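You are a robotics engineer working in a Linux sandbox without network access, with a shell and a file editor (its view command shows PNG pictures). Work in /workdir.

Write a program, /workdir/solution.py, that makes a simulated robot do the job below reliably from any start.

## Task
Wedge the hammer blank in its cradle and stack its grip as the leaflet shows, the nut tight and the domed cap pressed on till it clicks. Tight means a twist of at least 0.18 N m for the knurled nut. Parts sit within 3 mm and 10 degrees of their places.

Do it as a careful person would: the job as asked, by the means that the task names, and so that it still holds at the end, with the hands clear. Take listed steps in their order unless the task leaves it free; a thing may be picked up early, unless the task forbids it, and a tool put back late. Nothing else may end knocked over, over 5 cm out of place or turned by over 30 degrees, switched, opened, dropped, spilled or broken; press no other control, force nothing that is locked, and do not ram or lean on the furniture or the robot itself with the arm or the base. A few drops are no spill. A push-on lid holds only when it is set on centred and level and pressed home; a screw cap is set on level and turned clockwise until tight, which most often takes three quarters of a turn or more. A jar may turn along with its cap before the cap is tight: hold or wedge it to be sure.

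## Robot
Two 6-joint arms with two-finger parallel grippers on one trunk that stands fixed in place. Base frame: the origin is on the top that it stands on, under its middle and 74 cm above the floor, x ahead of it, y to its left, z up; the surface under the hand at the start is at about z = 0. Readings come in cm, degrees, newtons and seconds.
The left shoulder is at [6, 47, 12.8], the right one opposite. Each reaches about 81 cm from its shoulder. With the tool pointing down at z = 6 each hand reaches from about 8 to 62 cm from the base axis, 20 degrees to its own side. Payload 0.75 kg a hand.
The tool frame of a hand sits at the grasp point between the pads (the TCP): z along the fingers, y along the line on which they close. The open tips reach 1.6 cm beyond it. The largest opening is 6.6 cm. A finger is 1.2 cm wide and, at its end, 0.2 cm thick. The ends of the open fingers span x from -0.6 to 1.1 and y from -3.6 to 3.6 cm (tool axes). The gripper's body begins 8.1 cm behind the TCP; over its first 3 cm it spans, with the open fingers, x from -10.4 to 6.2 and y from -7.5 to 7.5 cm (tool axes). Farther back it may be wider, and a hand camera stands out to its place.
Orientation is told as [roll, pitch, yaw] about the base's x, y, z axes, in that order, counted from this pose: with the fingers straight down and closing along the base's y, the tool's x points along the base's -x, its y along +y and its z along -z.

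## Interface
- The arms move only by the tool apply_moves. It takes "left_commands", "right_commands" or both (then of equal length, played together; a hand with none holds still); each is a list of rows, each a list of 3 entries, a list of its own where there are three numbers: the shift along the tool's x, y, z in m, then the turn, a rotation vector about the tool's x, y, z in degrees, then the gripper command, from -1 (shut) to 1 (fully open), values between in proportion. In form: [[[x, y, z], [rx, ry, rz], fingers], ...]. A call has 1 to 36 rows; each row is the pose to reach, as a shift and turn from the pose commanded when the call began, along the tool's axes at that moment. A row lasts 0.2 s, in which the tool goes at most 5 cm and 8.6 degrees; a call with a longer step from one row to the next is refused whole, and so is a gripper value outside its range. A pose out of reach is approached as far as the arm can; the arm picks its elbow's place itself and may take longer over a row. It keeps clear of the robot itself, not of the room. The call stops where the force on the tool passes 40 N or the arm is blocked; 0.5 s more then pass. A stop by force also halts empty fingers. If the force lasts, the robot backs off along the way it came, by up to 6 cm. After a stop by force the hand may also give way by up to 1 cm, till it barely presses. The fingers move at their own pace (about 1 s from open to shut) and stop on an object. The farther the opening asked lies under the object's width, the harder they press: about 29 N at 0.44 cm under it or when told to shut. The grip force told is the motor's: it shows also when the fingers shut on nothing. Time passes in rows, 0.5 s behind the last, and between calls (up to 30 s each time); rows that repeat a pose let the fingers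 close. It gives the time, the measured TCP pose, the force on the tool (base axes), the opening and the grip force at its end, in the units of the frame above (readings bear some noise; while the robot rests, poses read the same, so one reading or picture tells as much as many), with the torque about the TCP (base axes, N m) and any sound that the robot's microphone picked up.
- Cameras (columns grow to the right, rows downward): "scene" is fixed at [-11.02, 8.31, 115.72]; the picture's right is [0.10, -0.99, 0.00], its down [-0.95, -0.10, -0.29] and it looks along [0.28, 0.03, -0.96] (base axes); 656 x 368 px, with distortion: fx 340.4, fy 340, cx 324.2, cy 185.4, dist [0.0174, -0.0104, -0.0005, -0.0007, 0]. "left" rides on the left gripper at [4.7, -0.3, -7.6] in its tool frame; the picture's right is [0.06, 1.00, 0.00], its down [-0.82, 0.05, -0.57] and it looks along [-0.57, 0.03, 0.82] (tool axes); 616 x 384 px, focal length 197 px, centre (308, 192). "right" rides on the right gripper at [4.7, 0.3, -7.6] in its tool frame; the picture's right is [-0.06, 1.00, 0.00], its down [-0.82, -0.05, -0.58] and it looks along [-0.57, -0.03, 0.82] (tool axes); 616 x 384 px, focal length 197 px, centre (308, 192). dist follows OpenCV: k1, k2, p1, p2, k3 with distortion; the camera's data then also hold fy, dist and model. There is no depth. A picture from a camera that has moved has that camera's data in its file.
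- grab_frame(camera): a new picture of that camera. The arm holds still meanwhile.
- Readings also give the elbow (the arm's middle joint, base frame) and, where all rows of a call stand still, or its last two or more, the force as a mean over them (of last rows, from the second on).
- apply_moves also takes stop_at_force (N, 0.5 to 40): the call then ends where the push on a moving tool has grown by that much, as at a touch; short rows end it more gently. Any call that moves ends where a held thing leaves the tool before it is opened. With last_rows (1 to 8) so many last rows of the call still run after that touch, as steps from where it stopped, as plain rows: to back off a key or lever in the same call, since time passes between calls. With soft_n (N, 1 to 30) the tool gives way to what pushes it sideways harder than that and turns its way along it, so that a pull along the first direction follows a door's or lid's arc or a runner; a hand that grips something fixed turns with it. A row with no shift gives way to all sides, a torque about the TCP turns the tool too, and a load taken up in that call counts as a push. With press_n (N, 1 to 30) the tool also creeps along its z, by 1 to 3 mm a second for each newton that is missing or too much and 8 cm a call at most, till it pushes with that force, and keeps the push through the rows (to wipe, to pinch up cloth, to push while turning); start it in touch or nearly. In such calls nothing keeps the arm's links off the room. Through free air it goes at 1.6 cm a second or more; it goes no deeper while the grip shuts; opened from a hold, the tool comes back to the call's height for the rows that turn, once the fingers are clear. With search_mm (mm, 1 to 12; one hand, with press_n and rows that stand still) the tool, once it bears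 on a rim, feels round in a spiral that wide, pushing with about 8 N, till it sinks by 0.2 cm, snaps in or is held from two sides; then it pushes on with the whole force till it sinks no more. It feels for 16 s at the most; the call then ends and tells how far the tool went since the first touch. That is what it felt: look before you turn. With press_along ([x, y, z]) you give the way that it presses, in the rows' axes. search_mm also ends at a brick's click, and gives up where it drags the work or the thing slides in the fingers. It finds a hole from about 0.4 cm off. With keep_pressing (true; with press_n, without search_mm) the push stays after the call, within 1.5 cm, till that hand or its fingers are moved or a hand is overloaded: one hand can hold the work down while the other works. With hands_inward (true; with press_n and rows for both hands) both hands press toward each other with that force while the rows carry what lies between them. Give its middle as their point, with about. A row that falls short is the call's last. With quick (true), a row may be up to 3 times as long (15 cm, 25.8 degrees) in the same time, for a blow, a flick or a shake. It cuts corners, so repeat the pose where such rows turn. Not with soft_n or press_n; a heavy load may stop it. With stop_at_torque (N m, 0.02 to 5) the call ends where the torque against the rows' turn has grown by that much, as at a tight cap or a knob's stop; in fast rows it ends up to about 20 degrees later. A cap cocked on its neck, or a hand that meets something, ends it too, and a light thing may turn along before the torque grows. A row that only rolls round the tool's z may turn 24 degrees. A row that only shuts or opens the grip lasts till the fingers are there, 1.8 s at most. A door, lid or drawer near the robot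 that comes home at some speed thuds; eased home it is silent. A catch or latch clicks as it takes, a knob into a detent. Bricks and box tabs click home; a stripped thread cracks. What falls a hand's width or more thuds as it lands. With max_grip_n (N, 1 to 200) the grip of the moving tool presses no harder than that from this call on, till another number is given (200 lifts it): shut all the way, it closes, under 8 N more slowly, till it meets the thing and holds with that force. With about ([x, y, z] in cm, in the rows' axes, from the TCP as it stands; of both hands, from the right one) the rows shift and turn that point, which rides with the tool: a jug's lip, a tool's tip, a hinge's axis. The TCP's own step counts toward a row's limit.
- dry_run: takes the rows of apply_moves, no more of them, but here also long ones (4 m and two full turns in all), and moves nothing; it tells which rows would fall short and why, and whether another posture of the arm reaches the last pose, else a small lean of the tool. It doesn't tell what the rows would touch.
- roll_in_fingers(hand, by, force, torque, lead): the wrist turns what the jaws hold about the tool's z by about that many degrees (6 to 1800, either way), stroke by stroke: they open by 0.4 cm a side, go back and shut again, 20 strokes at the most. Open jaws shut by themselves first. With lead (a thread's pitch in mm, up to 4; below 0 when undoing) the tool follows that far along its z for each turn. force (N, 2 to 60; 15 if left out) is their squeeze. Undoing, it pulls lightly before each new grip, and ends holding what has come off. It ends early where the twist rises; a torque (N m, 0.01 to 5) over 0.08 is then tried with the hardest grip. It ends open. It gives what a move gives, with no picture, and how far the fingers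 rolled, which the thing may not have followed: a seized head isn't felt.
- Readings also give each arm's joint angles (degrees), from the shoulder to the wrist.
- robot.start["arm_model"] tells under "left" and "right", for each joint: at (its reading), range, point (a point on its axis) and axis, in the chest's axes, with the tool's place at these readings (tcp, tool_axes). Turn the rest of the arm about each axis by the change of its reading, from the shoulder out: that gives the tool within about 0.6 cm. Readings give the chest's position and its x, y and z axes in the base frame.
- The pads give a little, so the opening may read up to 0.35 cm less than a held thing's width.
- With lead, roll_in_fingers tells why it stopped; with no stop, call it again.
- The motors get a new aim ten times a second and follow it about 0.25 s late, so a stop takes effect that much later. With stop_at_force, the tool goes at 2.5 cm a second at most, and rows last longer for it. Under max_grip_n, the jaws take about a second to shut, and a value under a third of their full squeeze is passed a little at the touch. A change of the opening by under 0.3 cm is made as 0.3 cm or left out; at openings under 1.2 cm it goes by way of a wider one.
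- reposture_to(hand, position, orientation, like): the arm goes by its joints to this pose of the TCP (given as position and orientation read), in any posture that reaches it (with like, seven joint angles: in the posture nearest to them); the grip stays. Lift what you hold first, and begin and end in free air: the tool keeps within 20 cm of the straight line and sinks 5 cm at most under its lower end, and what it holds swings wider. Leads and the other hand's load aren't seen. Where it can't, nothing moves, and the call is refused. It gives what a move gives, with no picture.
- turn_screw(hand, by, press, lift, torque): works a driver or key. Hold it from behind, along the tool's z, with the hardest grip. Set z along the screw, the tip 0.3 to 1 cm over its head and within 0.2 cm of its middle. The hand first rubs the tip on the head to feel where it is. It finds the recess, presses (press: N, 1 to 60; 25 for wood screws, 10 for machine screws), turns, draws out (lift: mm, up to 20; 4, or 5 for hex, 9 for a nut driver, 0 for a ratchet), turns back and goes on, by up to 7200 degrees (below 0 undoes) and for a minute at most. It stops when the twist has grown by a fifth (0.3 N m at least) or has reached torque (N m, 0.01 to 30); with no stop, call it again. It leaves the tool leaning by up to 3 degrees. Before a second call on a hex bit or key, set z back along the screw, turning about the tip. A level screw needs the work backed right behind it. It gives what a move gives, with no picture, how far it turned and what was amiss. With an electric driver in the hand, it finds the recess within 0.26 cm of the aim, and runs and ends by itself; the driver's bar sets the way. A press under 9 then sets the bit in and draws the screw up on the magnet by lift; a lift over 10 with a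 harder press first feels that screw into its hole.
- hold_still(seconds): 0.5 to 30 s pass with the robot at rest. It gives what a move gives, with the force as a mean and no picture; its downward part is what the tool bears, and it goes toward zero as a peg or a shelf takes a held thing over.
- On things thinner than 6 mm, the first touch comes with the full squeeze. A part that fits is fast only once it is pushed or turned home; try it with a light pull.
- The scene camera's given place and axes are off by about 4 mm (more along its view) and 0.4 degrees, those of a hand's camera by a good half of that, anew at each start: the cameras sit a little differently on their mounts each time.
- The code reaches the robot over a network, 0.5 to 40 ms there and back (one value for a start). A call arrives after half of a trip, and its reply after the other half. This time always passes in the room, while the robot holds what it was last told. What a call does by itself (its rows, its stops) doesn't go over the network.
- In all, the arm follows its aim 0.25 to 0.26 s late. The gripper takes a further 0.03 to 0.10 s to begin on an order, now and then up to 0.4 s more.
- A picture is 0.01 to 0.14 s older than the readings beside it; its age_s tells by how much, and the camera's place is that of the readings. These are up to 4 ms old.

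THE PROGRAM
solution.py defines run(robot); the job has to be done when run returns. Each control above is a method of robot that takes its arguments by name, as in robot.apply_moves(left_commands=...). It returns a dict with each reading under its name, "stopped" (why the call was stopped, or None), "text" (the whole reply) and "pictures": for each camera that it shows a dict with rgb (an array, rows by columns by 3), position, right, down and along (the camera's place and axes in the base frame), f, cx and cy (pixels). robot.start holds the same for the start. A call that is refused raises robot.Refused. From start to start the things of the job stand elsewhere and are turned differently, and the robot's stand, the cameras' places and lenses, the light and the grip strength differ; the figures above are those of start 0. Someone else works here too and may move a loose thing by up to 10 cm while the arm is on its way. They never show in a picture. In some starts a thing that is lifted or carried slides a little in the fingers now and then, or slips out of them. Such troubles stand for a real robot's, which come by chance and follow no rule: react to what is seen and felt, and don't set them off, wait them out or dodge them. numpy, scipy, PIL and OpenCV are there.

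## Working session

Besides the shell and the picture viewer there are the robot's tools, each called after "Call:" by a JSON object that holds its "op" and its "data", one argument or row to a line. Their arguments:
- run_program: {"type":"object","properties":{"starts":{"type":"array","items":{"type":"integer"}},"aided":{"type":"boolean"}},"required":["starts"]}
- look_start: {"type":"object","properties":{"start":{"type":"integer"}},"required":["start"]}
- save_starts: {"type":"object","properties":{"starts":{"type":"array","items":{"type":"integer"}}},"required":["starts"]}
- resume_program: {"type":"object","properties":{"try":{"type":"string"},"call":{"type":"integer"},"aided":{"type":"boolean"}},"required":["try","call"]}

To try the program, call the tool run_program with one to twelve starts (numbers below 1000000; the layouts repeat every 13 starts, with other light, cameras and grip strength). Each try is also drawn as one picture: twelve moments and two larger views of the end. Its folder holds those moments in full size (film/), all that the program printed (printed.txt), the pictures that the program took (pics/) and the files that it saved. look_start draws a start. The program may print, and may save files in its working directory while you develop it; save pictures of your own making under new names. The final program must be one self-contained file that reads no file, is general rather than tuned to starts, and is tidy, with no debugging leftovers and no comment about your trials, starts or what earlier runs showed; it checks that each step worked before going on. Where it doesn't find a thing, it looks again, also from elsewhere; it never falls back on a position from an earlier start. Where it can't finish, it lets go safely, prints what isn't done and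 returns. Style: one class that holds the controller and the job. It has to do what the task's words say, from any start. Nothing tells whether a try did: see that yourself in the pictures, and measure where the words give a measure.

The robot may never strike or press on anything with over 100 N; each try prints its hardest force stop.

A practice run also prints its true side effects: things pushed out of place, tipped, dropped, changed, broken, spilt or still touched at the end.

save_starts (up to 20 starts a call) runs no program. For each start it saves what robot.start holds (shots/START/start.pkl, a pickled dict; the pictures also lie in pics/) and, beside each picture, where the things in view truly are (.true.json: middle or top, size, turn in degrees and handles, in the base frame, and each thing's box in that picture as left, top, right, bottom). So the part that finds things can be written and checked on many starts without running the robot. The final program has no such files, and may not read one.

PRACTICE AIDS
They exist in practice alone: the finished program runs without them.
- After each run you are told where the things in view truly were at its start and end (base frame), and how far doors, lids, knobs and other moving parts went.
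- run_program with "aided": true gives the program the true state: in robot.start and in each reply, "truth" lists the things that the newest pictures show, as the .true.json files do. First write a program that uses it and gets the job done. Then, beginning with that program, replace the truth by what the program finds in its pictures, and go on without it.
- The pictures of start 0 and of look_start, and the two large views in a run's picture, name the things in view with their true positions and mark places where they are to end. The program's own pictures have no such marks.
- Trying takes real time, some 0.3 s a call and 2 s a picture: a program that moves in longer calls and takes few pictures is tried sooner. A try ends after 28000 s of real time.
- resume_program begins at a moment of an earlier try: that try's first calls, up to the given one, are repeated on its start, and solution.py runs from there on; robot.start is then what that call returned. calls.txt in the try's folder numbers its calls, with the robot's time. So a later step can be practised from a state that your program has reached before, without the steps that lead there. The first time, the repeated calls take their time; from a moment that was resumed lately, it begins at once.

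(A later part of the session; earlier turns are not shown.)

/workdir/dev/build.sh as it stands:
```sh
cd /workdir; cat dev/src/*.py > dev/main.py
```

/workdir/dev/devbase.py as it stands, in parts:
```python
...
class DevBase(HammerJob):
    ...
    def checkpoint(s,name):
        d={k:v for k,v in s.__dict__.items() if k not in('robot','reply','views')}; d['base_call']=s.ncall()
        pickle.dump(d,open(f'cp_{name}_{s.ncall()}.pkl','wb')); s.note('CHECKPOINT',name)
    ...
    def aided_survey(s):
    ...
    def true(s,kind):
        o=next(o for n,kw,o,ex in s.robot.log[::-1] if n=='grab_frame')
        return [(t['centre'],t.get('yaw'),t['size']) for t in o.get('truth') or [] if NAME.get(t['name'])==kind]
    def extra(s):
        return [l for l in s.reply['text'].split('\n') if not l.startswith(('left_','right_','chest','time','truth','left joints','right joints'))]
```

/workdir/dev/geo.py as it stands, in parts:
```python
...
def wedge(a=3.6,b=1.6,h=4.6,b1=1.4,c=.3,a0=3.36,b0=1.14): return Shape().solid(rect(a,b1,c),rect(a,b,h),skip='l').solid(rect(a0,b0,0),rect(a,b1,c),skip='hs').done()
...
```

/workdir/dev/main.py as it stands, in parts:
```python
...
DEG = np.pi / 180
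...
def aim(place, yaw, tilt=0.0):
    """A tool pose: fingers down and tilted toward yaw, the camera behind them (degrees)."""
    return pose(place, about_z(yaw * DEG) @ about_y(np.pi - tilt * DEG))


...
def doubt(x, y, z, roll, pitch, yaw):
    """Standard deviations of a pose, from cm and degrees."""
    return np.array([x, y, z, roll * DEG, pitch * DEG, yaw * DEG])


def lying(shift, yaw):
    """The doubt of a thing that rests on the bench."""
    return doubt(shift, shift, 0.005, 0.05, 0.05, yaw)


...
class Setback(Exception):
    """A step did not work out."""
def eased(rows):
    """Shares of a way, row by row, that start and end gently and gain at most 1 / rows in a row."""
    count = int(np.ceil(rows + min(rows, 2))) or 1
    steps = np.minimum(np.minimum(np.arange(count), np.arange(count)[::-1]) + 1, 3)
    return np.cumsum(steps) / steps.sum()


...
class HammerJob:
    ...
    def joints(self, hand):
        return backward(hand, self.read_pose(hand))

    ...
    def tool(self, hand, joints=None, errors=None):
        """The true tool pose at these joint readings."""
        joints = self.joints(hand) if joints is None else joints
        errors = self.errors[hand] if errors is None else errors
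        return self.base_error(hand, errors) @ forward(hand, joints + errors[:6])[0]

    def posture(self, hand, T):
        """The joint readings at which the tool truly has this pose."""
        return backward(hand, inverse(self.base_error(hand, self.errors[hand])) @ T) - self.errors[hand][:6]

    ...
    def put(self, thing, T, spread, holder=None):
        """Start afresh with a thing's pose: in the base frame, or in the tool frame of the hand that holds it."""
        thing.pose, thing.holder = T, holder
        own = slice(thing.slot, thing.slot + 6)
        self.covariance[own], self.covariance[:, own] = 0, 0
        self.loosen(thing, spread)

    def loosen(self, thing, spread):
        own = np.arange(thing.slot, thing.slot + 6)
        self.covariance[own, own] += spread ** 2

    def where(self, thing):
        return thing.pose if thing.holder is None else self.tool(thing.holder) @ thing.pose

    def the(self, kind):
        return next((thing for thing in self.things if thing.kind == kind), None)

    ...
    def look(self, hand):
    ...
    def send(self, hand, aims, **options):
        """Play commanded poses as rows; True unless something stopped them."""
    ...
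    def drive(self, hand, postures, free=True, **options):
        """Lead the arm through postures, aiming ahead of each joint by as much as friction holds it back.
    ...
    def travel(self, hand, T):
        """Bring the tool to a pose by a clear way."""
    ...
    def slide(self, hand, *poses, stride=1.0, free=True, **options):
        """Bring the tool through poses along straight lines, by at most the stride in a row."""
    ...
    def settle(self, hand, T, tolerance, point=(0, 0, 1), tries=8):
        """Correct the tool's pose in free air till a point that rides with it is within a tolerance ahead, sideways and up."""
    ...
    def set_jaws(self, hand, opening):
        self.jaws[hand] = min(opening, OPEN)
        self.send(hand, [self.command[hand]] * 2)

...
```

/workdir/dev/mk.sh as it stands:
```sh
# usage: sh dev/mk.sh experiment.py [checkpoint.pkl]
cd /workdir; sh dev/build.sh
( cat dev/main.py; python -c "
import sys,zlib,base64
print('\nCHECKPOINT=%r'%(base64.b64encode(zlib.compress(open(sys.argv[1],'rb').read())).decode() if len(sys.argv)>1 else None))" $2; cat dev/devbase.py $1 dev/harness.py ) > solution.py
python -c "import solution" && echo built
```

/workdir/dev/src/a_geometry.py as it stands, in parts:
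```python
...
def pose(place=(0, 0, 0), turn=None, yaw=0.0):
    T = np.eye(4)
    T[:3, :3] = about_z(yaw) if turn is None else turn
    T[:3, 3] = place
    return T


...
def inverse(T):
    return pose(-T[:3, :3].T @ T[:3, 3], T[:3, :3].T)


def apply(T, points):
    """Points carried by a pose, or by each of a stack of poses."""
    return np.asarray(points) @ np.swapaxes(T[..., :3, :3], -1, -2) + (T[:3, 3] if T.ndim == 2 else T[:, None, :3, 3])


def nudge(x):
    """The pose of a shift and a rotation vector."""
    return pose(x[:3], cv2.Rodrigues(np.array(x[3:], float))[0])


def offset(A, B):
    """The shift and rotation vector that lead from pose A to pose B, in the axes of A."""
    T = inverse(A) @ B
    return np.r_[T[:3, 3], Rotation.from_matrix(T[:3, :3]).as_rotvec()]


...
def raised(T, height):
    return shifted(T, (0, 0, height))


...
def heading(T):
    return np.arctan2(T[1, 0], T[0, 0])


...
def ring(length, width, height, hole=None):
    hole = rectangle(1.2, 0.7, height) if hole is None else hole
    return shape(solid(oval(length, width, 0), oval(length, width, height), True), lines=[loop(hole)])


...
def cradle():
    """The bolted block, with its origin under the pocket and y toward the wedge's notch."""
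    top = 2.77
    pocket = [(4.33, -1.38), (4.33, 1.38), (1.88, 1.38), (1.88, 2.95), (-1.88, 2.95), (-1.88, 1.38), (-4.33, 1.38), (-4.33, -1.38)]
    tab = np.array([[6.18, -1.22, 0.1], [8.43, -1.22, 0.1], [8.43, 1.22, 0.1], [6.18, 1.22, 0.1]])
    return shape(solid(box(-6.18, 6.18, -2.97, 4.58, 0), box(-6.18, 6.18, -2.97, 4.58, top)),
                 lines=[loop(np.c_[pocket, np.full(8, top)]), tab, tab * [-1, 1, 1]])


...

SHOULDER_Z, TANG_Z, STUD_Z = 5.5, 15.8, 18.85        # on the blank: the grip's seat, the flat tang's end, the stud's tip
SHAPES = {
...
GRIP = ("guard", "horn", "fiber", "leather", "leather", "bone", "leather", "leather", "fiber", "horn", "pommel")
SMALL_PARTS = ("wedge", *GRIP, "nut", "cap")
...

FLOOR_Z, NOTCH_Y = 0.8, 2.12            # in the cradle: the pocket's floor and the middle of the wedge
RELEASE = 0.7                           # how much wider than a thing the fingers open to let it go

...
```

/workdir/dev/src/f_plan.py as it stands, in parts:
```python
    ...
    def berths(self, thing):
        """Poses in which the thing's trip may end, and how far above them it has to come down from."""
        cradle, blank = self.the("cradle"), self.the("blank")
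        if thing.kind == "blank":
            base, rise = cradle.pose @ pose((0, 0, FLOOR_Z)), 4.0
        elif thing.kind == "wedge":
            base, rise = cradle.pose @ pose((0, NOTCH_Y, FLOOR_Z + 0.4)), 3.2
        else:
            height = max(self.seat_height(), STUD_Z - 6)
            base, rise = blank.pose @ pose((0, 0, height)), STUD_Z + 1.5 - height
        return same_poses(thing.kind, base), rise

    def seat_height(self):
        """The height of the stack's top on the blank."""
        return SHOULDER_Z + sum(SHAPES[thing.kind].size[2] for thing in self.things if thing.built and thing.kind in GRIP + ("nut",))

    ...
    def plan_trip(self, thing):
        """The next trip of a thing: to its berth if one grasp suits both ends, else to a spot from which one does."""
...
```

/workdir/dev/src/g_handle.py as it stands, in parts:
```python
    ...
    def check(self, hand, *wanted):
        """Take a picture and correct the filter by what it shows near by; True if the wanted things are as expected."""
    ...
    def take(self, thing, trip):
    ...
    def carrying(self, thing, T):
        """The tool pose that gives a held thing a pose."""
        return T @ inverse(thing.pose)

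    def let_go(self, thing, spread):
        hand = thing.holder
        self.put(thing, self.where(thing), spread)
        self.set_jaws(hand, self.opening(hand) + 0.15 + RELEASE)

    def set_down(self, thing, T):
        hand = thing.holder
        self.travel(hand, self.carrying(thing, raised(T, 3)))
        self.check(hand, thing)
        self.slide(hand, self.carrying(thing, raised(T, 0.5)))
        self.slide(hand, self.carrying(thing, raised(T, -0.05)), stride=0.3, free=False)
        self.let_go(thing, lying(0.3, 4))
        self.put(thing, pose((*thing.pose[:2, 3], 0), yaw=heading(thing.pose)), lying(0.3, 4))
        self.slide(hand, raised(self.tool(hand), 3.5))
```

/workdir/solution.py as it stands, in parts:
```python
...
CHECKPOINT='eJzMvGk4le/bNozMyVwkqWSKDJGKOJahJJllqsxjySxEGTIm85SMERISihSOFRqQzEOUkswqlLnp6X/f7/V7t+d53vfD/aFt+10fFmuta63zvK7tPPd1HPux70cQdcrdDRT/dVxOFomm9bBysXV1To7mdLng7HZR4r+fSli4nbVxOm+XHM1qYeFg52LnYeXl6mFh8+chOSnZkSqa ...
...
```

```bash
cd /workdir && grep -v "  fit \|settle" runs/016_start0/notes.txt | cut -c1-420
```

```text
149 241s seen True [ 2.02 -0.04  2.03  0.11 -1.62  0.29]
151 243s READY rub 0.25 [-0.06  0.25  0.34 -0.19  0.12  0.35]
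152 245s   touch [ 0.04  0.13 -0.6  -0.49  0.13 -0.13]
153 247s   over [ 0.07 -0.21 -0.38  0.   -0.09  0.06]
155 251s DOWN 8.00 [ 0.07  0.02 -0.65 -0.3  -0.08 -0.07] [-0.6, -1.9, -0.6] [18.0, 7.8, 19.4] [18.0, 8.0, 10.2] []
159 255s READY rub -0.25 [ 0.05 -0.19  0.1   0.09  0.17  0.24]
160 257s   touch [ 0.15 -0.12  0.01  0.06 -0.92  0.18]
161 259s   over [ 0.03  0.23  0.01 -0.15 -0.6   0.02]
163 263s DOWN 8.50 [-0.03  0.01 -0.86 -0.13  0.28  0.  ] [-0.1, 0.4, -1.5] [18.0, 7.9, 19.2] [18.0, 8.0, 10.2] []
167 267s READY rub 0.25 [-0.01  0.12  0.36 -0.18 -0.17  0.  ]
168 269s   touch [-0.01  0.12 -0.61 -0.29  0.23 -0.38]
169 272s   over [ 0.02 -0.34 -0.44  0.01 -0.29 -0.28]
171 275s DOWN 8.00 [-0.01 -0.14 -0.59 -0.19 -0.08 -0.26] [0.1, -2.1, 1.2] [17.8, 7.9, 19.4] [18.0, 8.0, 10.2] []
173 277s READY rub -0.25 [-0.01 -0.32  0.41  0.15  0.07 -0.21]
174 279s   touch [ 0.21 -0.25 -0.03  0.03 -0.63 -0.22]
175 282s   over [ 0.21  0.05 -0.04 -0.02 -1.   -0.64]
177 286s DOWN 9.00 [ 0.22 -0.13 -0.03  0.03 -1.02 -0.04] [-0.1, -0.7, 5.4] [17.9, 7.7, 20.0] [18.1, 8.0, 10.2] []
180 288s READY light 0.25 [ 0.01  0.2   0.24 -0.01  0.11 -0.28]
181 290s   touch [-0.18  0.25 -0.47 -0.38  0.31  0.12]
182 293s   over [-0.1  -0.23 -0.28 -0.07 -0.02  0.14]
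184 296s DOWN 7.80 [ 0.04  0.1  -0.39 -0.19  0.   -0.01] [0.8, -0.2, -2.0] [18.1, 7.9, 19.6] [18.0, 8.0, 10.2] []
187 299s READY light -0.25 [ 0.11 -0.28  0.35  0.17 -0.15  0.18]
188 301s   touch [ 0.07 -0.16 -0.05  0.15 -0.54  0.13]
189 303s   over [ 0.06  0.12 -0.02  0.03 -0.52 -0.12]
191 307s DOWN 7.80 [-0.25 -0.13 -0.64 -0.34  0.37 -0.17] [-1.5, 4.1, -4.4] [17.9, 8.2, 19.4] [18.0, 8.0, 10.2] []
193 308s READY light 0.25 [ 0.02  0.33  0.18  0.1   0.13 -0.09]
194 310s   touch [ 0.02  0.26 -0.04  0.   -0.28  0.03]
195 313s   over [-0.12 -0.31 -0.31 -0.06 -0.   -0.01]
197 316s DOWN 8.00 [-0.16 -0.04 -0.44 -0.09 -0.09 -0.12] [1.2, -0.9, 0.6] [18.0, 8.1, 19.6] [18.0, 8.0, 10.2] []
201 320s READY light -0.25 [-0.21 -0.3   0.04  0.07  0.38  0.18]
202 322s   touch [ 0.13 -0.34 -0.07 -0.2  -0.23  0.33]
203 324s   over [ 0.21  0.13 -0.16 -0.25  0.   -0.08]
205 328s DOWN 7.70 [ 0.13 -0.17 -0.07 -0.05 -0.51 -0.11] [-1.7, 0.0, -0.2] [17.8, 7.8, 20.0] [18.0, 8.0, 10.2] []
208 330s READY search 0.25 [ 0.16  0.29  0.38  0.19 -0.53  0.07]
209 332s   touch [-0.01  0.29 -0.04 -0.01 -0.03 -0.01]
211 350s DOWN 19.30 [-0.    0.65 -0.1   0.22 -2.1  -0.11] [-0.4, -2.9, 8.2] [18.6, 8.0, 20.1] [18.1, 8.3, 10.3] ['the left tool went since the first touch: [0.24, 0.23, -0.04]']
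215 354s READY search -0.25 [-0.21 -0.17  0.07  0.13  0.74  0.08]
216 355s   touch [-0.13 -0.25 -0.07  0.11  0.24 -0.16]
218 361s DOWN 7.50 [-0.   -0.2  -3.68  0.32 -0.39 -0.23] [0.4, -0.2, -0.9] [17.8, 8.0, 16.5] [17.9, 8.0, 10.2] ['the left tool went since the first touch: [0.08, 0.02, -0.68]', 'stopped in row 3 (left hand): it sank and bears again, or is held from two sides; the commanded pose is now the measured one']
220 364s READY search 0.25 [-0.08  0.3   0.12 -0.3   0.38  0.44]
221 365s   touch [ 0.16  0.11  0.01  0.04 -0.1  -0.33]
223 384s DOWN 20.40 [ 0.56  0.25 -7.46  0.13 -0.68 -0.66] [-0.7, 2.3, 2.1] [18.2, 7.4, 12.7] [18.1, 7.6, 10.4] ['the left tool went since the first touch: [0.16, -0.45, -3.86]']
226 389s READY search -0.25 [ 0.02 -0.27  0.22 -0.16  0.03 -0.32]
227 390s   touch [-0.06 -0.36 -0.17  0.05  0.21  0.27]
229 408s DOWN 19.10 [ 0.03 -0.83 -0.2   0.49 -1.7   0.12] [2.0, -8.1, 6.5] [17.1, 8.0, 20.0] [17.9, 8.0, 10.2] ['the left tool went since the first touch: [-0.52, 0.16, -0.05]']
```

```bash
cd /workdir && cat > dev/src/h_job.py <<'E'
    # ------------------------------------------------------------ the steps

    def check_pair(self, thing, base):
        """Look how a held thing and its counterpart stand to each other."""
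        self.loosen(base, doubt(0.04, 0.04, 0.02, 0.1, 0.1, 0.3) if base.kind == "blank" else lying(0.05, 0.1))
        self.loosen(thing, doubt(0.1, 0.03, 0.1, 0.5, 1.5, 1))
        if not self.check(thing.holder, thing, base):
            raise Setback(f"the {thing.kind} or the {base.kind} is not as expected")

    def enter(self, thing, base, mouth, slack, rub):
        """Lower a held thing past the mouth of its counterpart, rubbing it round lightly where it bears on the rim."""
        hand = thing.holder

        def tool_at(*place):
            return self.carrying(thing, base.pose @ mouth @ pose(place))

        def reached():
            return offset(base.pose @ mouth, self.where(thing))[:3]

        for _ in range(8):
            self.slide(hand, tool_at(0, 0, 0.4))
            self.check_pair(thing, base)
            self.settle(hand, tool_at(0, 0, 0.3), (*slack, 0.2), thing.pose[:3, 3], tries=3)
            self.note("ready", reached())
            self.slide(hand, tool_at(0, 0, -0.55), stride=0.3, free=False)
            x, y, z = reached()
            self.note("down", reached())
            if z > -0.3:
                shares = np.linspace(0, 1, 22)
                angles = np.arctan2(-y, -x) + 4 * np.pi * shares
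                circle = np.c_[np.cos(angles), np.sin(angles)] * rub * np.minimum(1, 4 * np.minimum(shares + 0.1, 1 - shares))[:, None]
                self.drive(hand, [self.posture(hand, tool_at(a - 0.7 * x, b, -0.5 - 0.15 * share))
                                  for (a, b), share in zip(circle, shares)], False)
                self.note("rubbed", reached())
            if reached()[2] < -0.3:
                return
        raise Setback(f"the {thing.kind} does not go onto the {base.kind}")

    def lower(self, thing, T):
        """Lower a held thing toward a pose, and tell how far above it it stays."""
        self.slide(thing.holder, self.carrying(thing, T), stride=0.7, free=False)
        return self.where(thing)[2, 3] - T[2, 3]

    def fit_blank(self, blank, berth):
        """One corner of the head dips into the pocket and slides against its walls; then the blank is set upright."""
        hand, cradle = blank.holder, self.the("cradle")
        turn = pose(yaw=heading(inverse(cradle.pose) @ berth))
        end = np.sign(turn[0, 0])
        corner = np.array([4.25 * end, -1.3, 0])

        def tool_at(x, y, z, roll, pitch):
            lean = nudge(doubt(x * end, y, RIM_Z + z, roll, pitch * end, 0))
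            return self.carrying(blank, cradle.pose @ pose(corner) @ lean @ pose(-corner) @ turn)

        self.travel(hand, tool_at(-0.25, 0.25, 1.3, 8, 3.5))
        for _ in range(5):
            self.check_pair(blank, cradle)
            self.settle(hand, tool_at(-0.25, 0.25, 0.3, 8, 3.5), 0.15, apply(blank.pose @ inverse(turn), corner), tries=4)
            self.slide(hand, tool_at(-0.25, 0.25, -0.28, 8, 3.5), tool_at(0.2, -0.2, -0.3, 8, 3.5),
                       tool_at(0.22, -0.25, -0.55, 4, 3), tool_at(0.25, -0.22, -1.2, 1, 2), stride=0.25, free=False)
            self.check_pair(blank, cradle)
            self.note("blank in", offset(cradle.pose @ turn, self.where(blank)) * [1, 1, 1, 57, 57, 57])
            if self.where(blank)[2, 3] < RIM_Z - 0.5:
                break
            self.slide(hand, tool_at(0, 0, 0.3, 1, 1), tool_at(-0.25, 0.25, 1.3, 8, 3.5), stride=0.5)
        else:
            raise Setback("the head does not go into the pocket")
        seat = cradle.pose @ pose((0, 0, FLOOR_Z)) @ turn
        if self.lower(blank, raised(seat, -0.3)) > 1:
            raise Setback("the head sticks in the pocket")
        self.let_go(blank, seat, doubt(0.07, 0.07, 0.02, 0.1, 0.1, 0.4))
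        self.slide(hand, raised(self.tool(hand), 6.5), stride=1.5)
        self.confirm(hand, blank)

    def fit_wedge(self, wedge, berth):
        hand, cradle = wedge.holder, self.the("cradle")
        mouth = pose((0, NOTCH_Y, RIM_Z), yaw=heading(inverse(cradle.pose) @ berth))
        self.travel(hand, self.carrying(wedge, raised(cradle.pose @ mouth, 1.5)))
        self.enter(wedge, cradle, mouth, (0.1, 0.1), (0.25, 0.25))
        seat = raised(cradle.pose @ mouth, FLOOR_Z - RIM_Z)
        if self.lower(wedge, raised(seat, -0.7)) > 1:
            raise Setback("the wedge sticks in its notch")
        self.slide(hand, self.tool(hand), free=False)
        self.let_go(wedge, seat, doubt(0.07, 0.07, 0.05, 1, 1, 1))
        self.slide(hand, self.tool(hand) @ pose((0, 0, -3.5)))
        self.confirm(hand, wedge)

    def over_stud(self, thing, berth, slack, rub):
        """Slip a held thing over the tip of the stud, and tell its seat on the stack."""
        blank = self.the("blank")
        turn = heading(inverse(blank.pose) @ berth)
        mouth = pose((0, 0, STUD_Z), yaw=turn)
        self.travel(thing.holder, self.carrying(thing, blank.pose @ mouth @ pose((1.8, 0, 1.5))))
        self.check_pair(thing, blank)
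        self.enter(thing, blank, mouth, slack, rub)
        return blank.pose @ pose((0, 0, self.seat_height()), yaw=turn)

    def fit_ring(self, ring, berth):
        hand = ring.holder
        seat = self.over_stud(ring, berth, (0.2, 0.08), (0.1, 0.42))
        left = self.lower(ring, raised(seat, max(0.15, DROP_Z - self.seat_height())))
        self.note("lowered", left)
        if left > 0.5:
            raise Setback(f"the {ring.kind} sticks on the tang")
        self.let_go(ring, seat, doubt(0.07, 0.05, 0.1, 1, 1, 3))
        self.slide(hand, raised(self.tool(hand), STUD_Z + FLOOR_Z + 1.8 - self.tool(hand)[2, 3]), stride=2)
        self.confirm(hand, ring)

    def confirm(self, hand, thing):
        self.note("confirm", thing.kind, self.check(hand, thing), self.true(thing.kind))
        thing.built = True

    def bring(self, kind):
        thing = next(thing for thing in self.things if thing.kind == kind and not thing.built)
        while True:
            trip = self.plan_trip(thing)
            self.note("trip", kind, trip.hand, trip.last, trip.strain)
            self.take(thing, trip)
            if trip.last:
                break
            self.set_down(thing, trip.end)
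        getattr(self, "fit_ring" if kind in GRIP else "fit_" + kind)(thing, trip.end)

    def note(self, *what):
        pass
E
python - <<'E'
p='/workdir/dev/src/a_geometry.py'; s=open(p).read()
s=s.replace("FLOOR_Z, NOTCH_Y = 0.8, 2.12            # in the cradle: the pocket's floor and the middle of the wedge\n","")
s=s.replace("SHOULDER_Z, TANG_Z, STUD_Z = 5.5, 15.8, 18.85 ","FLOOR_Z, RIM_Z, NOTCH_Y = 0.8, 2.77, 2.12            # in the cradle: the pocket's floor and rim, the middle of the wedge\nSHOULDER_Z, TANG_Z, STUD_Z = 5.5, 15.8, 18.85 ")
s=s.replace("    top = 2.77\n","    top = RIM_Z\n")
s=s.replace("RELEASE = 0.7 ","DROP_Z = STUD_Z - 7.8                   # as low as the gripper's body lets it bring a ring; it slides the rest\nRELEASE = 0.7 ")
open(p,'w').write(s)
p='/workdir/dev/src/f_plan.py'; s=open(p).read()
s=s.replace("FLOOR_Z + 0.4)), 3.2","FLOOR_Z)), 3.5").replace("STUD_Z - 6)","DROP_Z)").replace("FLOOR_Z)), 4.0","FLOOR_Z)), 3.5")
open(p,'w').write(s)
p='/workdir/dev/src/g_handle.py'; s=open(p).read()
s=s.replace('''    def let_go(self, thing, spread):
        hand = thing.holder
        self.put(thing, self.where(thing), spread)
''','''    def let_go(self, thing, T, spread):
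        hand = thing.holder
        self.put(thing, T, spread)
''').replace('''        self.let_go(thing, lying(0.3, 4))
        self.put(thing, pose((*thing.pose[:2, 3], 0), yaw=heading(thing.pose)), lying(0.3, 4))
''','''        self.let_go(thing, pose((*self.where(thing)[:2, 3], 0), yaw=heading(self.where(thing))), lying(0.3, 4))
''')
open(p,'w').write(s)
E
cat > dev/e4.py <<'E'
class Dev(DevBase):
    def main(s):
        if not CHECKPOINT: s.aided_survey()
        else: s.slide('left',s.tool('left')@pose((0,0,-3)))
        done=sum(t.built for t in s.things)
        for k in (('blank',)+SMALL_PARTS)[done:13]:
            s.checkpoint(k); s.bring(k)
        s.checkpoint('nut')
E
sh dev/mk.sh dev/e4.py runs/013_start0/cp_wedgein_136.pkl
```

```text
built
```

Call:
{"op": "resume_program", "data": {
  "try": "013_start0",
  "call": 136,
  "aided": true
}}

```text
start 0: the program ran to its end; ended at 713 s after 288 calls; force stops 0; side effects: none; picture: runs/017_start0/film.png
truly, at the start (base frame, cm): forged hammer blank middle [32.8, 23.6, 9.4], turned -85.0 degrees; oak wedge middle [27.5, 0.5, 2.3], turned -88.0 degrees; brass guard middle [1.3, -15.9, 0.4], turned -136.0 degrees; horn spacer middle [1.9, 18.5, 0.5], turned -65.0 degrees; fiber spacer middle [21.9, -11.4, 0.4], turned -127.0 degrees; leather washer middle [22.6, 41.6, 0.6], turned -90.0 degrees; leather washer middle [10.6, -0.8, 0.6], turned -78.0 degrees; bone ring middle [-0.7, 26.7, 0.6], turned -66.0 degrees; leather washer middle [16.4, -25.2, 0.6], turned -62.0 degrees; leather washer middle [11.1, 22.4, 0.6], turned -142.0 degrees; fiber spacer middle [19.0, 36.3, 0.4], turned -75.0 degrees; horn spacer middle [0.9, -10.0, 0.5], turned -97.0 degrees; steel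 pommel middle [25.0, 26.4, 0.5], turned -134.0 degrees; knurled nut middle [22.7, -2.9, 0.6], turned -61.0 degrees; domed cap middle [22.6, -20.9, 0.8], turned -70.0 degrees; mug middle [49.0, -39.5, 4.8], turned -99.0 degrees
truly, at the end (base frame, cm): forged hammer blank middle [18.0, 7.9, 10.2], turned -90.0 degrees; oak wedge middle [20.1, 7.9, 3.1], turned -90.0 degrees; brass guard middle [18.0, 7.9, 6.7], turned -90.0 degrees; horn spacer middle [18.0, 8.0, 7.6], turned -90.0 degrees; fiber spacer middle [18.0, 8.0, 8.5], turned -90.0 degrees; leather washer middle [18.0, 7.9, 9.4], turned 92.0 degrees; leather washer middle [18.0, 7.9, 10.5], turned 92.0 degrees; bone ring middle [18.0, 7.9, 11.7], turned 91.0 degrees; leather washer middle [18.0, 7.9, 12.8], turned 87.0 degrees; leather washer middle [18.0, 8.0, 13.9], turned 90.0 degrees; fiber spacer middle [18.0, 8.0, 14.8], turned 92.0 degrees; steel pommel middle [18.0, 8.0, 16.7], turned -90.0 degrees; knurled nut middle [22.7, -2.9, 0.6], turned -61.0 degrees; domed cap middle [22.6, -20.9, 0.8], turned -70.0 degrees; grip chart middle [40.1, -17.6, 13.3], turned -105.0 degrees; leaflet middle [47.3, 19.3, 13.3], turned -92.0 degrees
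calls 288 real 490 cpu 21
```

```bash
cd /workdir && grep -v "  fit \|settle" runs/017_start0/notes.txt | sed 's/, \[[0-9., ]*\])/)/g' | cut -c1-150
```

```text
137 220s CHECKPOINT guard
137 220s trip guard left True 0.80
152 244s ready [-0.03  0.06  0.34]
153 246s down [ 0.05 -0.13 -0.77]
154 249s lowered -0.16
157 252s confirm guard True [([18.0, 8.0, 6.7], -90.0)]
157 252s CHECKPOINT horn
157 252s trip horn left True 0.33
173 275s ready [-0.02 -0.08  0.33]
174 277s down [-0.22 -0.08 -0.57]
175 280s lowered 0.14
178 284s confirm horn True [([18.0, 7.9, 7.6], -90.0), ([0.9, -10.0, 0.5], -97.0)]
178 284s CHECKPOINT fiber
178 284s trip fiber left True 1.01
192 304s ready [-0.14 -0.01  0.14]
193 306s down [ 0.16  0.13 -0.5 ]
194 309s lowered 0.19
197 312s confirm fiber True [([18.0, 8.0, 8.5], -89.0), ([19.0, 36.3, 0.4], -75.0)]
197 312s CHECKPOINT leather
197 312s trip leather left True 1.16
213 343s ready [-0.1  -0.01  0.3 ]
214 345s down [-0.05 -0.07 -0.65]
215 349s lowered 0.02
218 352s confirm leather True [([18.0, 8.0, 9.5], 91.0), ([10.6, -0.8, 0.6], -78.0), ([16.4, -25.2, 0.6], -62.0), ([11.1, 22.4, 0.6], -142.0)]
218 352s CHECKPOINT leather
218 352s trip leather left True 1.62
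234 378s ready [-0.04 -0.04  0.19]
235 380s down [-0.01  0.09 -0.59]
236 384s lowered -0.05
239 387s confirm leather True [([18.0, 8.0, 9.5], 92.0), ([18.0, 8.0, 10.6], 92.0), ([16.4, -25.2, 0.6], -62.0), ([11.1, 22.4, 0.6], -142.0)]
239 387s CHECKPOINT bone
239 387s trip bone left True 0.68
253 420s ready [-0.04 -0.    0.23]
254 422s down [-0.12  0.04 -0.5 ]
255 425s lowered 0.17
258 428s confirm bone True [([18.0, 7.9, 11.7], 91.0)]
258 428s CHECKPOINT leather
258 428s trip leather right False 1.57
276 466s trip leather right True 0.74
290 483s ready [-0.02  0.    0.14]
291 485s down [-0.06 -0.02 -0.51]
292 489s lowered 0.42
295 492s confirm leather True [([18.0, 8.0, 9.4], 92.0), ([18.0, 8.0, 10.5], 92.0), ([18.0, 7.9, 12.8], 86.0), ([11.1, 22.4, 0.6], -142.0)]
295 492s CHECKPOINT leather
295 492s trip leather left False 1.82
310 524s trip leather left True 0.29
327 545s ready [-0.01  0.07  0.29]
328 546s down [-0.13  0.11 -0.52]
329 550s lowered 0.21
332 553s confirm leather True [([18.0, 8.0, 9.4], 92.0), ([18.0, 8.0, 10.5], 92.0), ([18.0, 7.9, 12.8], 86.0), ([18.0, 7.9, 13.9], 90.0)]
332 553s CHECKPOINT fiber
332 553s trip fiber left True 1.22
348 584s ready [0.09 0.02 0.29]
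349 586s down [-0.03  0.1  -0.55]
350 589s lowered 0.00
353 592s confirm fiber True [([18.0, 8.0, 8.5], -90.0), ([18.0, 8.0, 14.9], 90.0)]
353 592s CHECKPOINT horn
353 592s trip horn right False 1.59
370 625s trip horn right True 0.48
383 642s ready [-0.13 -0.03  0.38]
384 644s down [-0.07  0.1  -0.49]
385 646s lowered 0.47
388 649s confirm horn True [([18.0, 8.0, 7.6], -90.0), ([18.0, 7.9, 15.8], -90.0)]
388 649s CHECKPOINT pommel
388 649s trip pommel left False 1.80
403 682s trip pommel left True 0.27
418 700s ready [-0.09 -0.02  0.23]
419 702s down [-0.04  0.03  0.04]
420 708s rubbed [-0.26 -0.06 -0.67]
421 710s lowered 0.15
424 713s confirm pommel True [([18.0, 8.0, 16.7], -90.0)]
424 713s CHECKPOINT nut
```

```bash
cd /workdir && cat > dev/e12.py <<'E'
class Dev(DevBase):
    def main(s):
        blank,nut=s.the('blank'),s.the('nut')
        while True:
            trip=s.plan_trip(nut); s.note('trip',trip.hand,trip.last,trip.strain); s.take(nut,trip)
            if trip.last: break
            s.set_down(nut,trip.end)
        hand=trip.hand; s.checkpoint('nutheld')
        s.note('in hand',nut.pose[:3,3])
        seat=s.over_stud(nut,trip.end,(.07,.07),(.28,.38)); s.checkpoint('nuton')
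        def rep(tag):
            s.look(hand); s.note(tag,s.tool(hand)[:3,3],s.joints(hand)[5]/DEG,s.reply[hand+'_wrist_force'],s.reply[hand+'_moment'],s.reply[hand+'_grip_width'],s.true('nut'),s.true('blank')[0][:2],s.extra())
        rep('on')
        for h in (1.2,.6,0,-.4):
            left=s.lower(nut,raised(seat,h)); rep('lower %.1f left %.2f'%(h,left))
            if left>.6: break
        s.checkpoint('nutdown')
        for k in range(3):
            s.reply=s.robot.roll_in_fingers(hand=hand,by=720,force=15,torque=.25,lead=1.0); rep('roll')
            if 'twist' in s.reply['text']: break
E
sh dev/mk.sh dev/e12.py runs/017_start0/cp_nut_424.pkl
```

```text
built
```

Call:
{"op": "resume_program", "data": {
  "try": "017_start0",
  "call": 424,
  "aided": true
}}

```text
start 0: the program ran to its end; ended at 875 s after 34 calls; force stops 0; side effects: pommel nut is still touched; picture: runs/018_start0/film.png
truly, at the start (base frame, cm): forged hammer blank middle [32.8, 23.6, 9.4], turned -85.0 degrees; oak wedge middle [27.5, 0.5, 2.3], turned -88.0 degrees; brass guard middle [1.3, -15.9, 0.4], turned -136.0 degrees; horn spacer middle [1.9, 18.5, 0.5], turned -65.0 degrees; fiber spacer middle [21.9, -11.4, 0.4], turned -127.0 degrees; leather washer middle [22.6, 41.6, 0.6], turned -90.0 degrees; leather washer middle [10.6, -0.8, 0.6], turned -78.0 degrees; bone ring middle [-0.7, 26.7, 0.6], turned -66.0 degrees; leather washer middle [16.4, -25.2, 0.6], turned -62.0 degrees; leather washer middle [11.1, 22.4, 0.6], turned -142.0 degrees; fiber spacer middle [19.0, 36.3, 0.4], turned -75.0 degrees; horn spacer middle [0.9, -10.0, 0.5], turned -97.0 degrees; steel pommel middle [25.0, 26.4, 0.5], turned -134.0 degrees; knurled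 nut middle [22.7, -2.9, 0.6], turned -61.0 degrees; domed cap middle [22.6, -20.9, 0.8], turned -70.0 degrees; mug middle [49.0, -39.5, 4.8], turned -99.0 degrees
truly, at the end (base frame, cm): forged hammer blank middle [17.9, 8.0, 10.2], turned -91.0 degrees; oak wedge middle [20.1, 7.9, 3.1], turned -90.0 degrees; brass guard middle [18.0, 8.0, 6.7], turned -91.0 degrees; horn spacer middle [17.9, 8.1, 7.6], turned -91.0 degrees; leather washer middle [17.9, 8.0, 9.4], turned 91.0 degrees; leather washer middle [17.9, 8.0, 10.5], turned 91.0 degrees; bone ring middle [17.9, 8.0, 11.7], turned 90.0 degrees; leather washer middle [17.8, 8.0, 12.8], turned 86.0 degrees; leather washer middle [17.8, 8.0, 13.9], turned 89.0 degrees; fiber spacer middle [17.8, 8.0, 14.8], turned 90.0 degrees; steel pommel middle [17.8, 8.0, 16.7], turned -91.0 degrees; knurled nut middle [17.8, 8.0, 18.3], turned 140.0 degrees; domed cap middle [22.6, -20.9, 0.8], turned -70.0 degrees; grip chart middle [40.1, -17.6, 13.3], turned -105.0 degrees; leaflet middle [47.3, 19.3, 13.3], turned -92.0 degrees; mug middle [49.0, -39.5, 4.8], turned -99.0 degrees
calls 34 real 267 cpu 4
```

```bash
cd /workdir && grep -v "  fit [^n]\|settle" runs/018_start0/notes.txt | sed 's/, \[[0-9., ]*\])/)/g' | cut -c1-600;  BASE=424 python dev/zoom.py 018_start0 nut:0:3.5 6 300 425-500
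```

```text
424 713s trip left True 0.47
426 719s   fit nut 0.81 65 0 [-0.14  0.05 -0.  ] [ 0.01 -0.03 -0.34]
429 722s   fit nut 0.68 87 1 [-0.04  0.01  0.07] [-0.   -0.05 -1.2 ]
435 730s   fit nut 0.79 87 6 [ 0.22  0.04 -0.23] [ 0.49 -5.19  0.04]
435 730s CHECKPOINT nutheld
435 730s in hand [-0.07  0.03  1.7 ]
437 734s   fit nut 0.74 88 1 [ 0.02  0.01 -0.09] [-0.69  0.48 -0.15]
439 736s   fit nut 0.79 87 0 [ 0.02 -0.   -0.05] [-0.08 -0.3  -0.04]
442 739s ready [-0.1  -0.05  0.47]
443 741s down [ 0.12 -0.   -0.47]
443 741s CHECKPOINT nuton
444 741s on [17.82  7.68 20.99] 17.02 [-0.6, 0.4, -1.7] [-0.11, -0.07, 0.0] 2.57 [([17.9, 8.0, 20.0], -58.0)] ([18.0, 7.9, 10.2], -90.0) []
446 743s lower 1.2 left 0.06 [17.87  7.73 20.38] 17.05 [1.6, -4.0, 0.1] [0.05, 0.04, 0.03] 2.57 [([18.0, 8.0, 19.4], -58.0)] ([18.0, 7.9, 10.2], -90.0) []
448 744s lower 0.6 left 0.17 [17.84  7.69 19.88] 17.03 [-0.5, 2.8, -2.6] [-0.07, -0.09, 0.0] 2.57 [([18.0, 8.0, 18.9], -58.0)] ([18.0, 8.0, 10.2], -90.0) []
450 746s lower 0.0 left 0.34 [17.83  7.73 19.45] 16.89 [0.1, -0.4, 0.3] [-0.02, -0.08, 0.03] 2.57 [([18.0, 8.0, 18.5], -58.0)] ([18.0, 8.0, 10.2], -90.0) []
452 747s lower -0.4 left 0.73 [17.87  7.72 19.44] 16.81 [-0.4, 3.1, 4.0] [-0.02, 0.01, 0.02] 2.57 [([18.0, 8.0, 18.5], -58.0)] ([18.0, 8.0, 10.2], -90.0) []
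452 747s CHECKPOINT nutdown
454 812s roll [18.27  7.63 19.32] 151.35 [-2.3, 6.3, -2.6] [-0.1, 0.04, 0.08] 6.16 [([18.0, 8.0, 18.3], 144.0)] ([18.0, 8.0, 10.2], -91.0) ['fingers rolled: 490.0', 'strokes: 8']
456 838s roll [17.83  7.57 19.35] 175.30 [0.4, -0.7, 0.3] [-0.17, 0.11, -0.04] 2.65 [([17.9, 8.0, 18.3], 143.0)] ([17.9, 8.0, 10.2], -91.0) ['fingers rolled: 3.0', 'strokes: 3', 'stopped: the arm has no room for the strokes']
458 874s roll [17.72  7.64 19.53] 155.36 [3.1, -5.4, 3.4] [0.07, 0.06, 0.12] 2.61 [([17.8, 8.0, 18.3], 140.0)] ([17.9, 8.0, 10.2], -91.0) ['fingers rolled: 5.0', 'strokes: 3', 'stopped: the arm has no room for the strokes']
```

View /workdir/tmp/a.png

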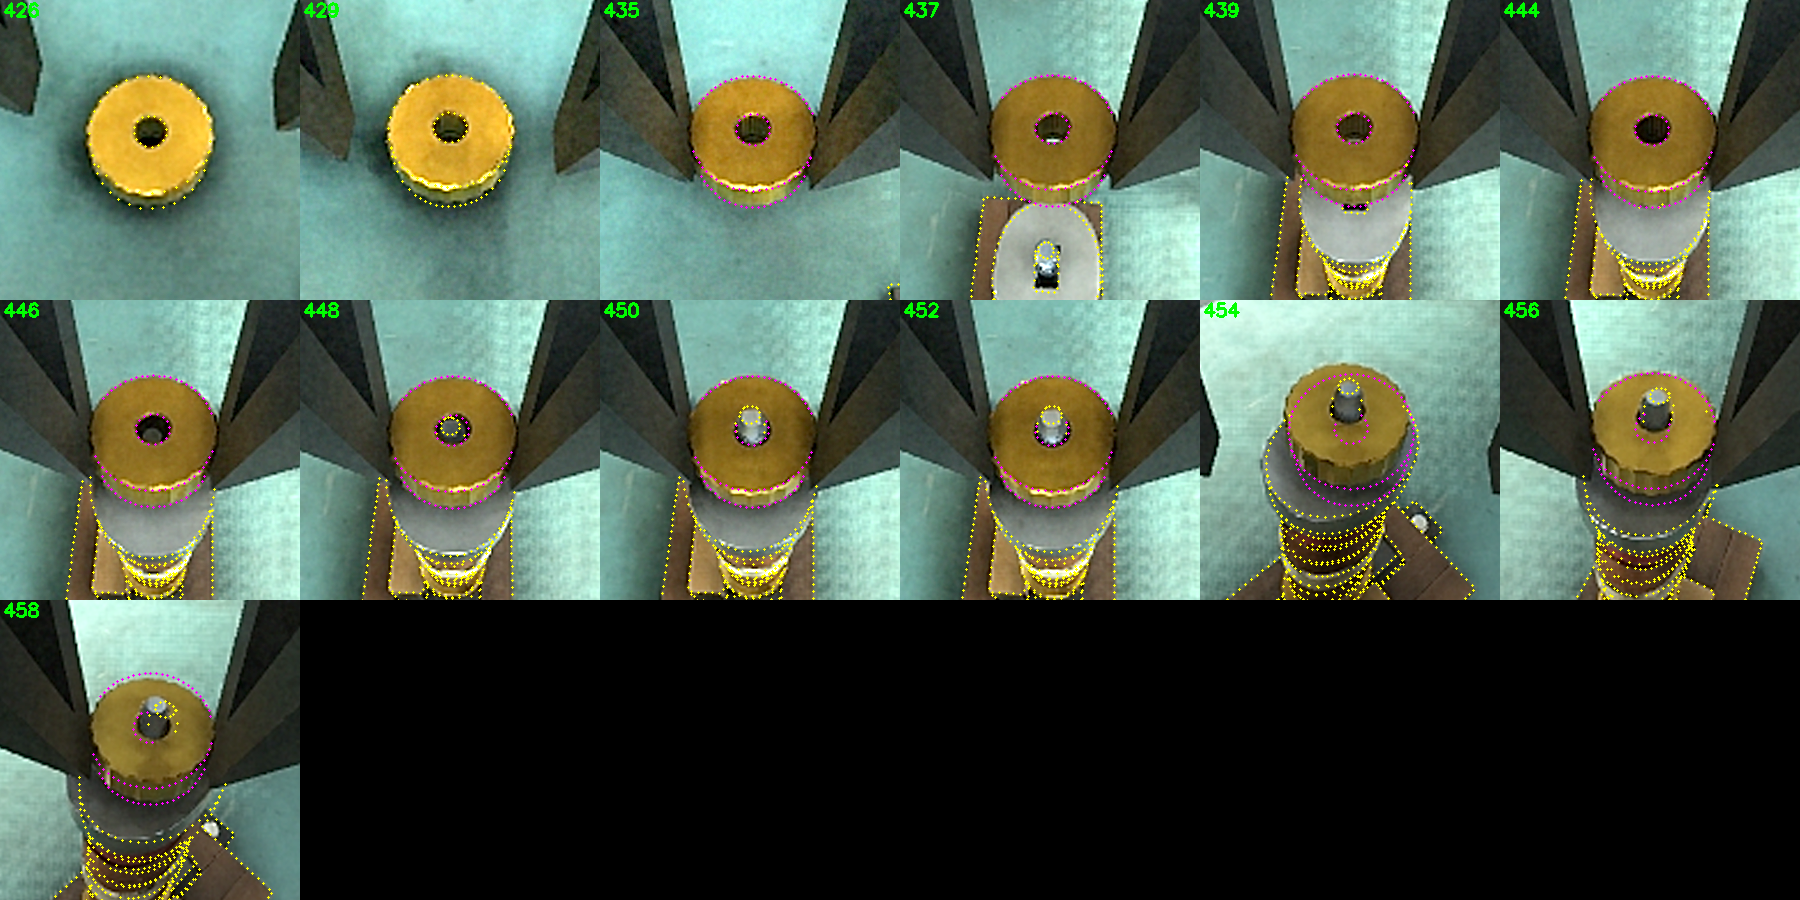

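```bash
cd /workdir && cat > dev/e13.py <<'E'
class Dev(DevBase):
    def roll(s,hand,to,step=22,**o):
        by=to-s.joints(hand)[5]/DEG
        return s.send(hand,[s.command[hand]@pose(yaw=by*DEG*k) for k in eased(abs(by)/step)],**o)
    def main(s):
        blank,nut=s.the('blank'),s.the('nut'); hand=nut.holder
        def rep(tag):
            s.look(hand); s.note(tag,s.tool(hand)[:3,3],s.joints(hand)[5]/DEG,s.reply[hand+'_wrist_force'],s.reply[hand+'_moment'],s.reply[hand+'_grip_width'],s.true('nut'),s.true('blank')[0][:2],s.extra())
        s.roll(hand,155,stop_at_torque=.15); rep('first')
        s.let_go(nut,blank.pose@pose((0,0,s.seat_height()+.55)),doubt(.03,.03,.1,.5,.5,1))
        for k in range(10):
            s.roll(hand,-155)
            s.loosen(nut,doubt(.02,.02,.1,.1,.1,1)); s.loosen(blank,doubt(0.04, 0.04, 0.02, 0.1, 0.1, 0.3))
            ok=s.check(hand,nut); h=(inverse(blank.pose)@nut.pose)[2,3]-s.seat_height()
            G=aim(apply(nut.pose,(0,0,1.7)),heading(s.tool(hand))/DEG+180)
            s.settle(hand,G,(.1,.1,.15),tries=3)
            s.set_jaws(hand,0); rep('grip %s %.2f'%(ok,h))
            done=not s.roll(hand,155,stop_at_torque=.15); rep('turned')
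            if done: break
            s.set_jaws(hand,3.5)
        s.checkpoint('nutsnug')
        for k in range(12):
            s.send(hand,[s.command[hand]@pose(yaw=2*DEG)]*3); rep('more')
E
sh dev/mk.sh dev/e13.py runs/018_start0/cp_nutdown_452.pkl
```

```text
built
```

Call:
{"op": "resume_program", "data": {
  "try": "018_start0",
  "call": 452,
  "aided": true
}}

```text
start 0: the program ran to its end; ended at 857 s after 85 calls; force stops 0; side effects: pommel nut is still touched; picture: runs/019_start0/film.png
truly, at the start (base frame, cm): forged hammer blank middle [32.8, 23.6, 9.4], turned -85.0 degrees; oak wedge middle [27.5, 0.5, 2.3], turned -88.0 degrees; brass guard middle [1.3, -15.9, 0.4], turned -136.0 degrees; horn spacer middle [1.9, 18.5, 0.5], turned -65.0 degrees; fiber spacer middle [21.9, -11.4, 0.4], turned -127.0 degrees; leather washer middle [22.6, 41.6, 0.6], turned -90.0 degrees; leather washer middle [10.6, -0.8, 0.6], turned -78.0 degrees; bone ring middle [-0.7, 26.7, 0.6], turned -66.0 degrees; leather washer middle [16.4, -25.2, 0.6], turned -62.0 degrees; leather washer middle [11.1, 22.4, 0.6], turned -142.0 degrees; fiber spacer middle [19.0, 36.3, 0.4], turned -75.0 degrees; horn spacer middle [0.9, -10.0, 0.5], turned -97.0 degrees; steel pommel middle [25.0, 26.4, 0.5], turned -134.0 degrees; knurled nut middle [22.7, -2.9, 0.6], turned -61.0 degrees; domed cap middle [22.6, -20.9, 0.8], turned -70.0 degrees; mug middle [49.0, -39.5, 4.8], turned -99.0 degrees
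truly, at the end (base frame, cm): forged hammer blank middle [18.0, 8.0, 10.2], turned -91.0 degrees; oak wedge middle [20.1, 7.9, 3.1], turned -90.0 degrees; brass guard middle [18.0, 8.0, 6.7], turned -92.0 degrees; horn spacer middle [18.0, 8.1, 7.6], turned -92.0 degrees; leather washer middle [18.0, 8.0, 9.4], turned 90.0 degrees; leather washer middle [18.0, 8.0, 10.5], turned 90.0 degrees; bone ring middle [18.0, 8.0, 11.7], turned 89.0 degrees; leather washer middle [18.0, 8.0, 12.8], turned 85.0 degrees; leather washer middle [18.0, 8.0, 13.9], turned 88.0 degrees; fiber spacer middle [18.0, 8.0, 14.9], turned 90.0 degrees; steel pommel middle [18.0, 8.0, 16.8], turned -92.0 degrees; knurled nut middle [18.0, 8.0, 17.9], turned -132.0 degrees; domed cap middle [22.6, -20.9, 0.8], turned -70.0 degrees; grip chart middle [40.1, -17.6, 13.3], turned -105.0 degrees; leaflet middle [47.3, 19.3, 13.3], turned -92.0 degrees; mug middle [49.0, -39.5, 4.8], turned -99.0 degrees
calls 85 real 269 cpu 1
```

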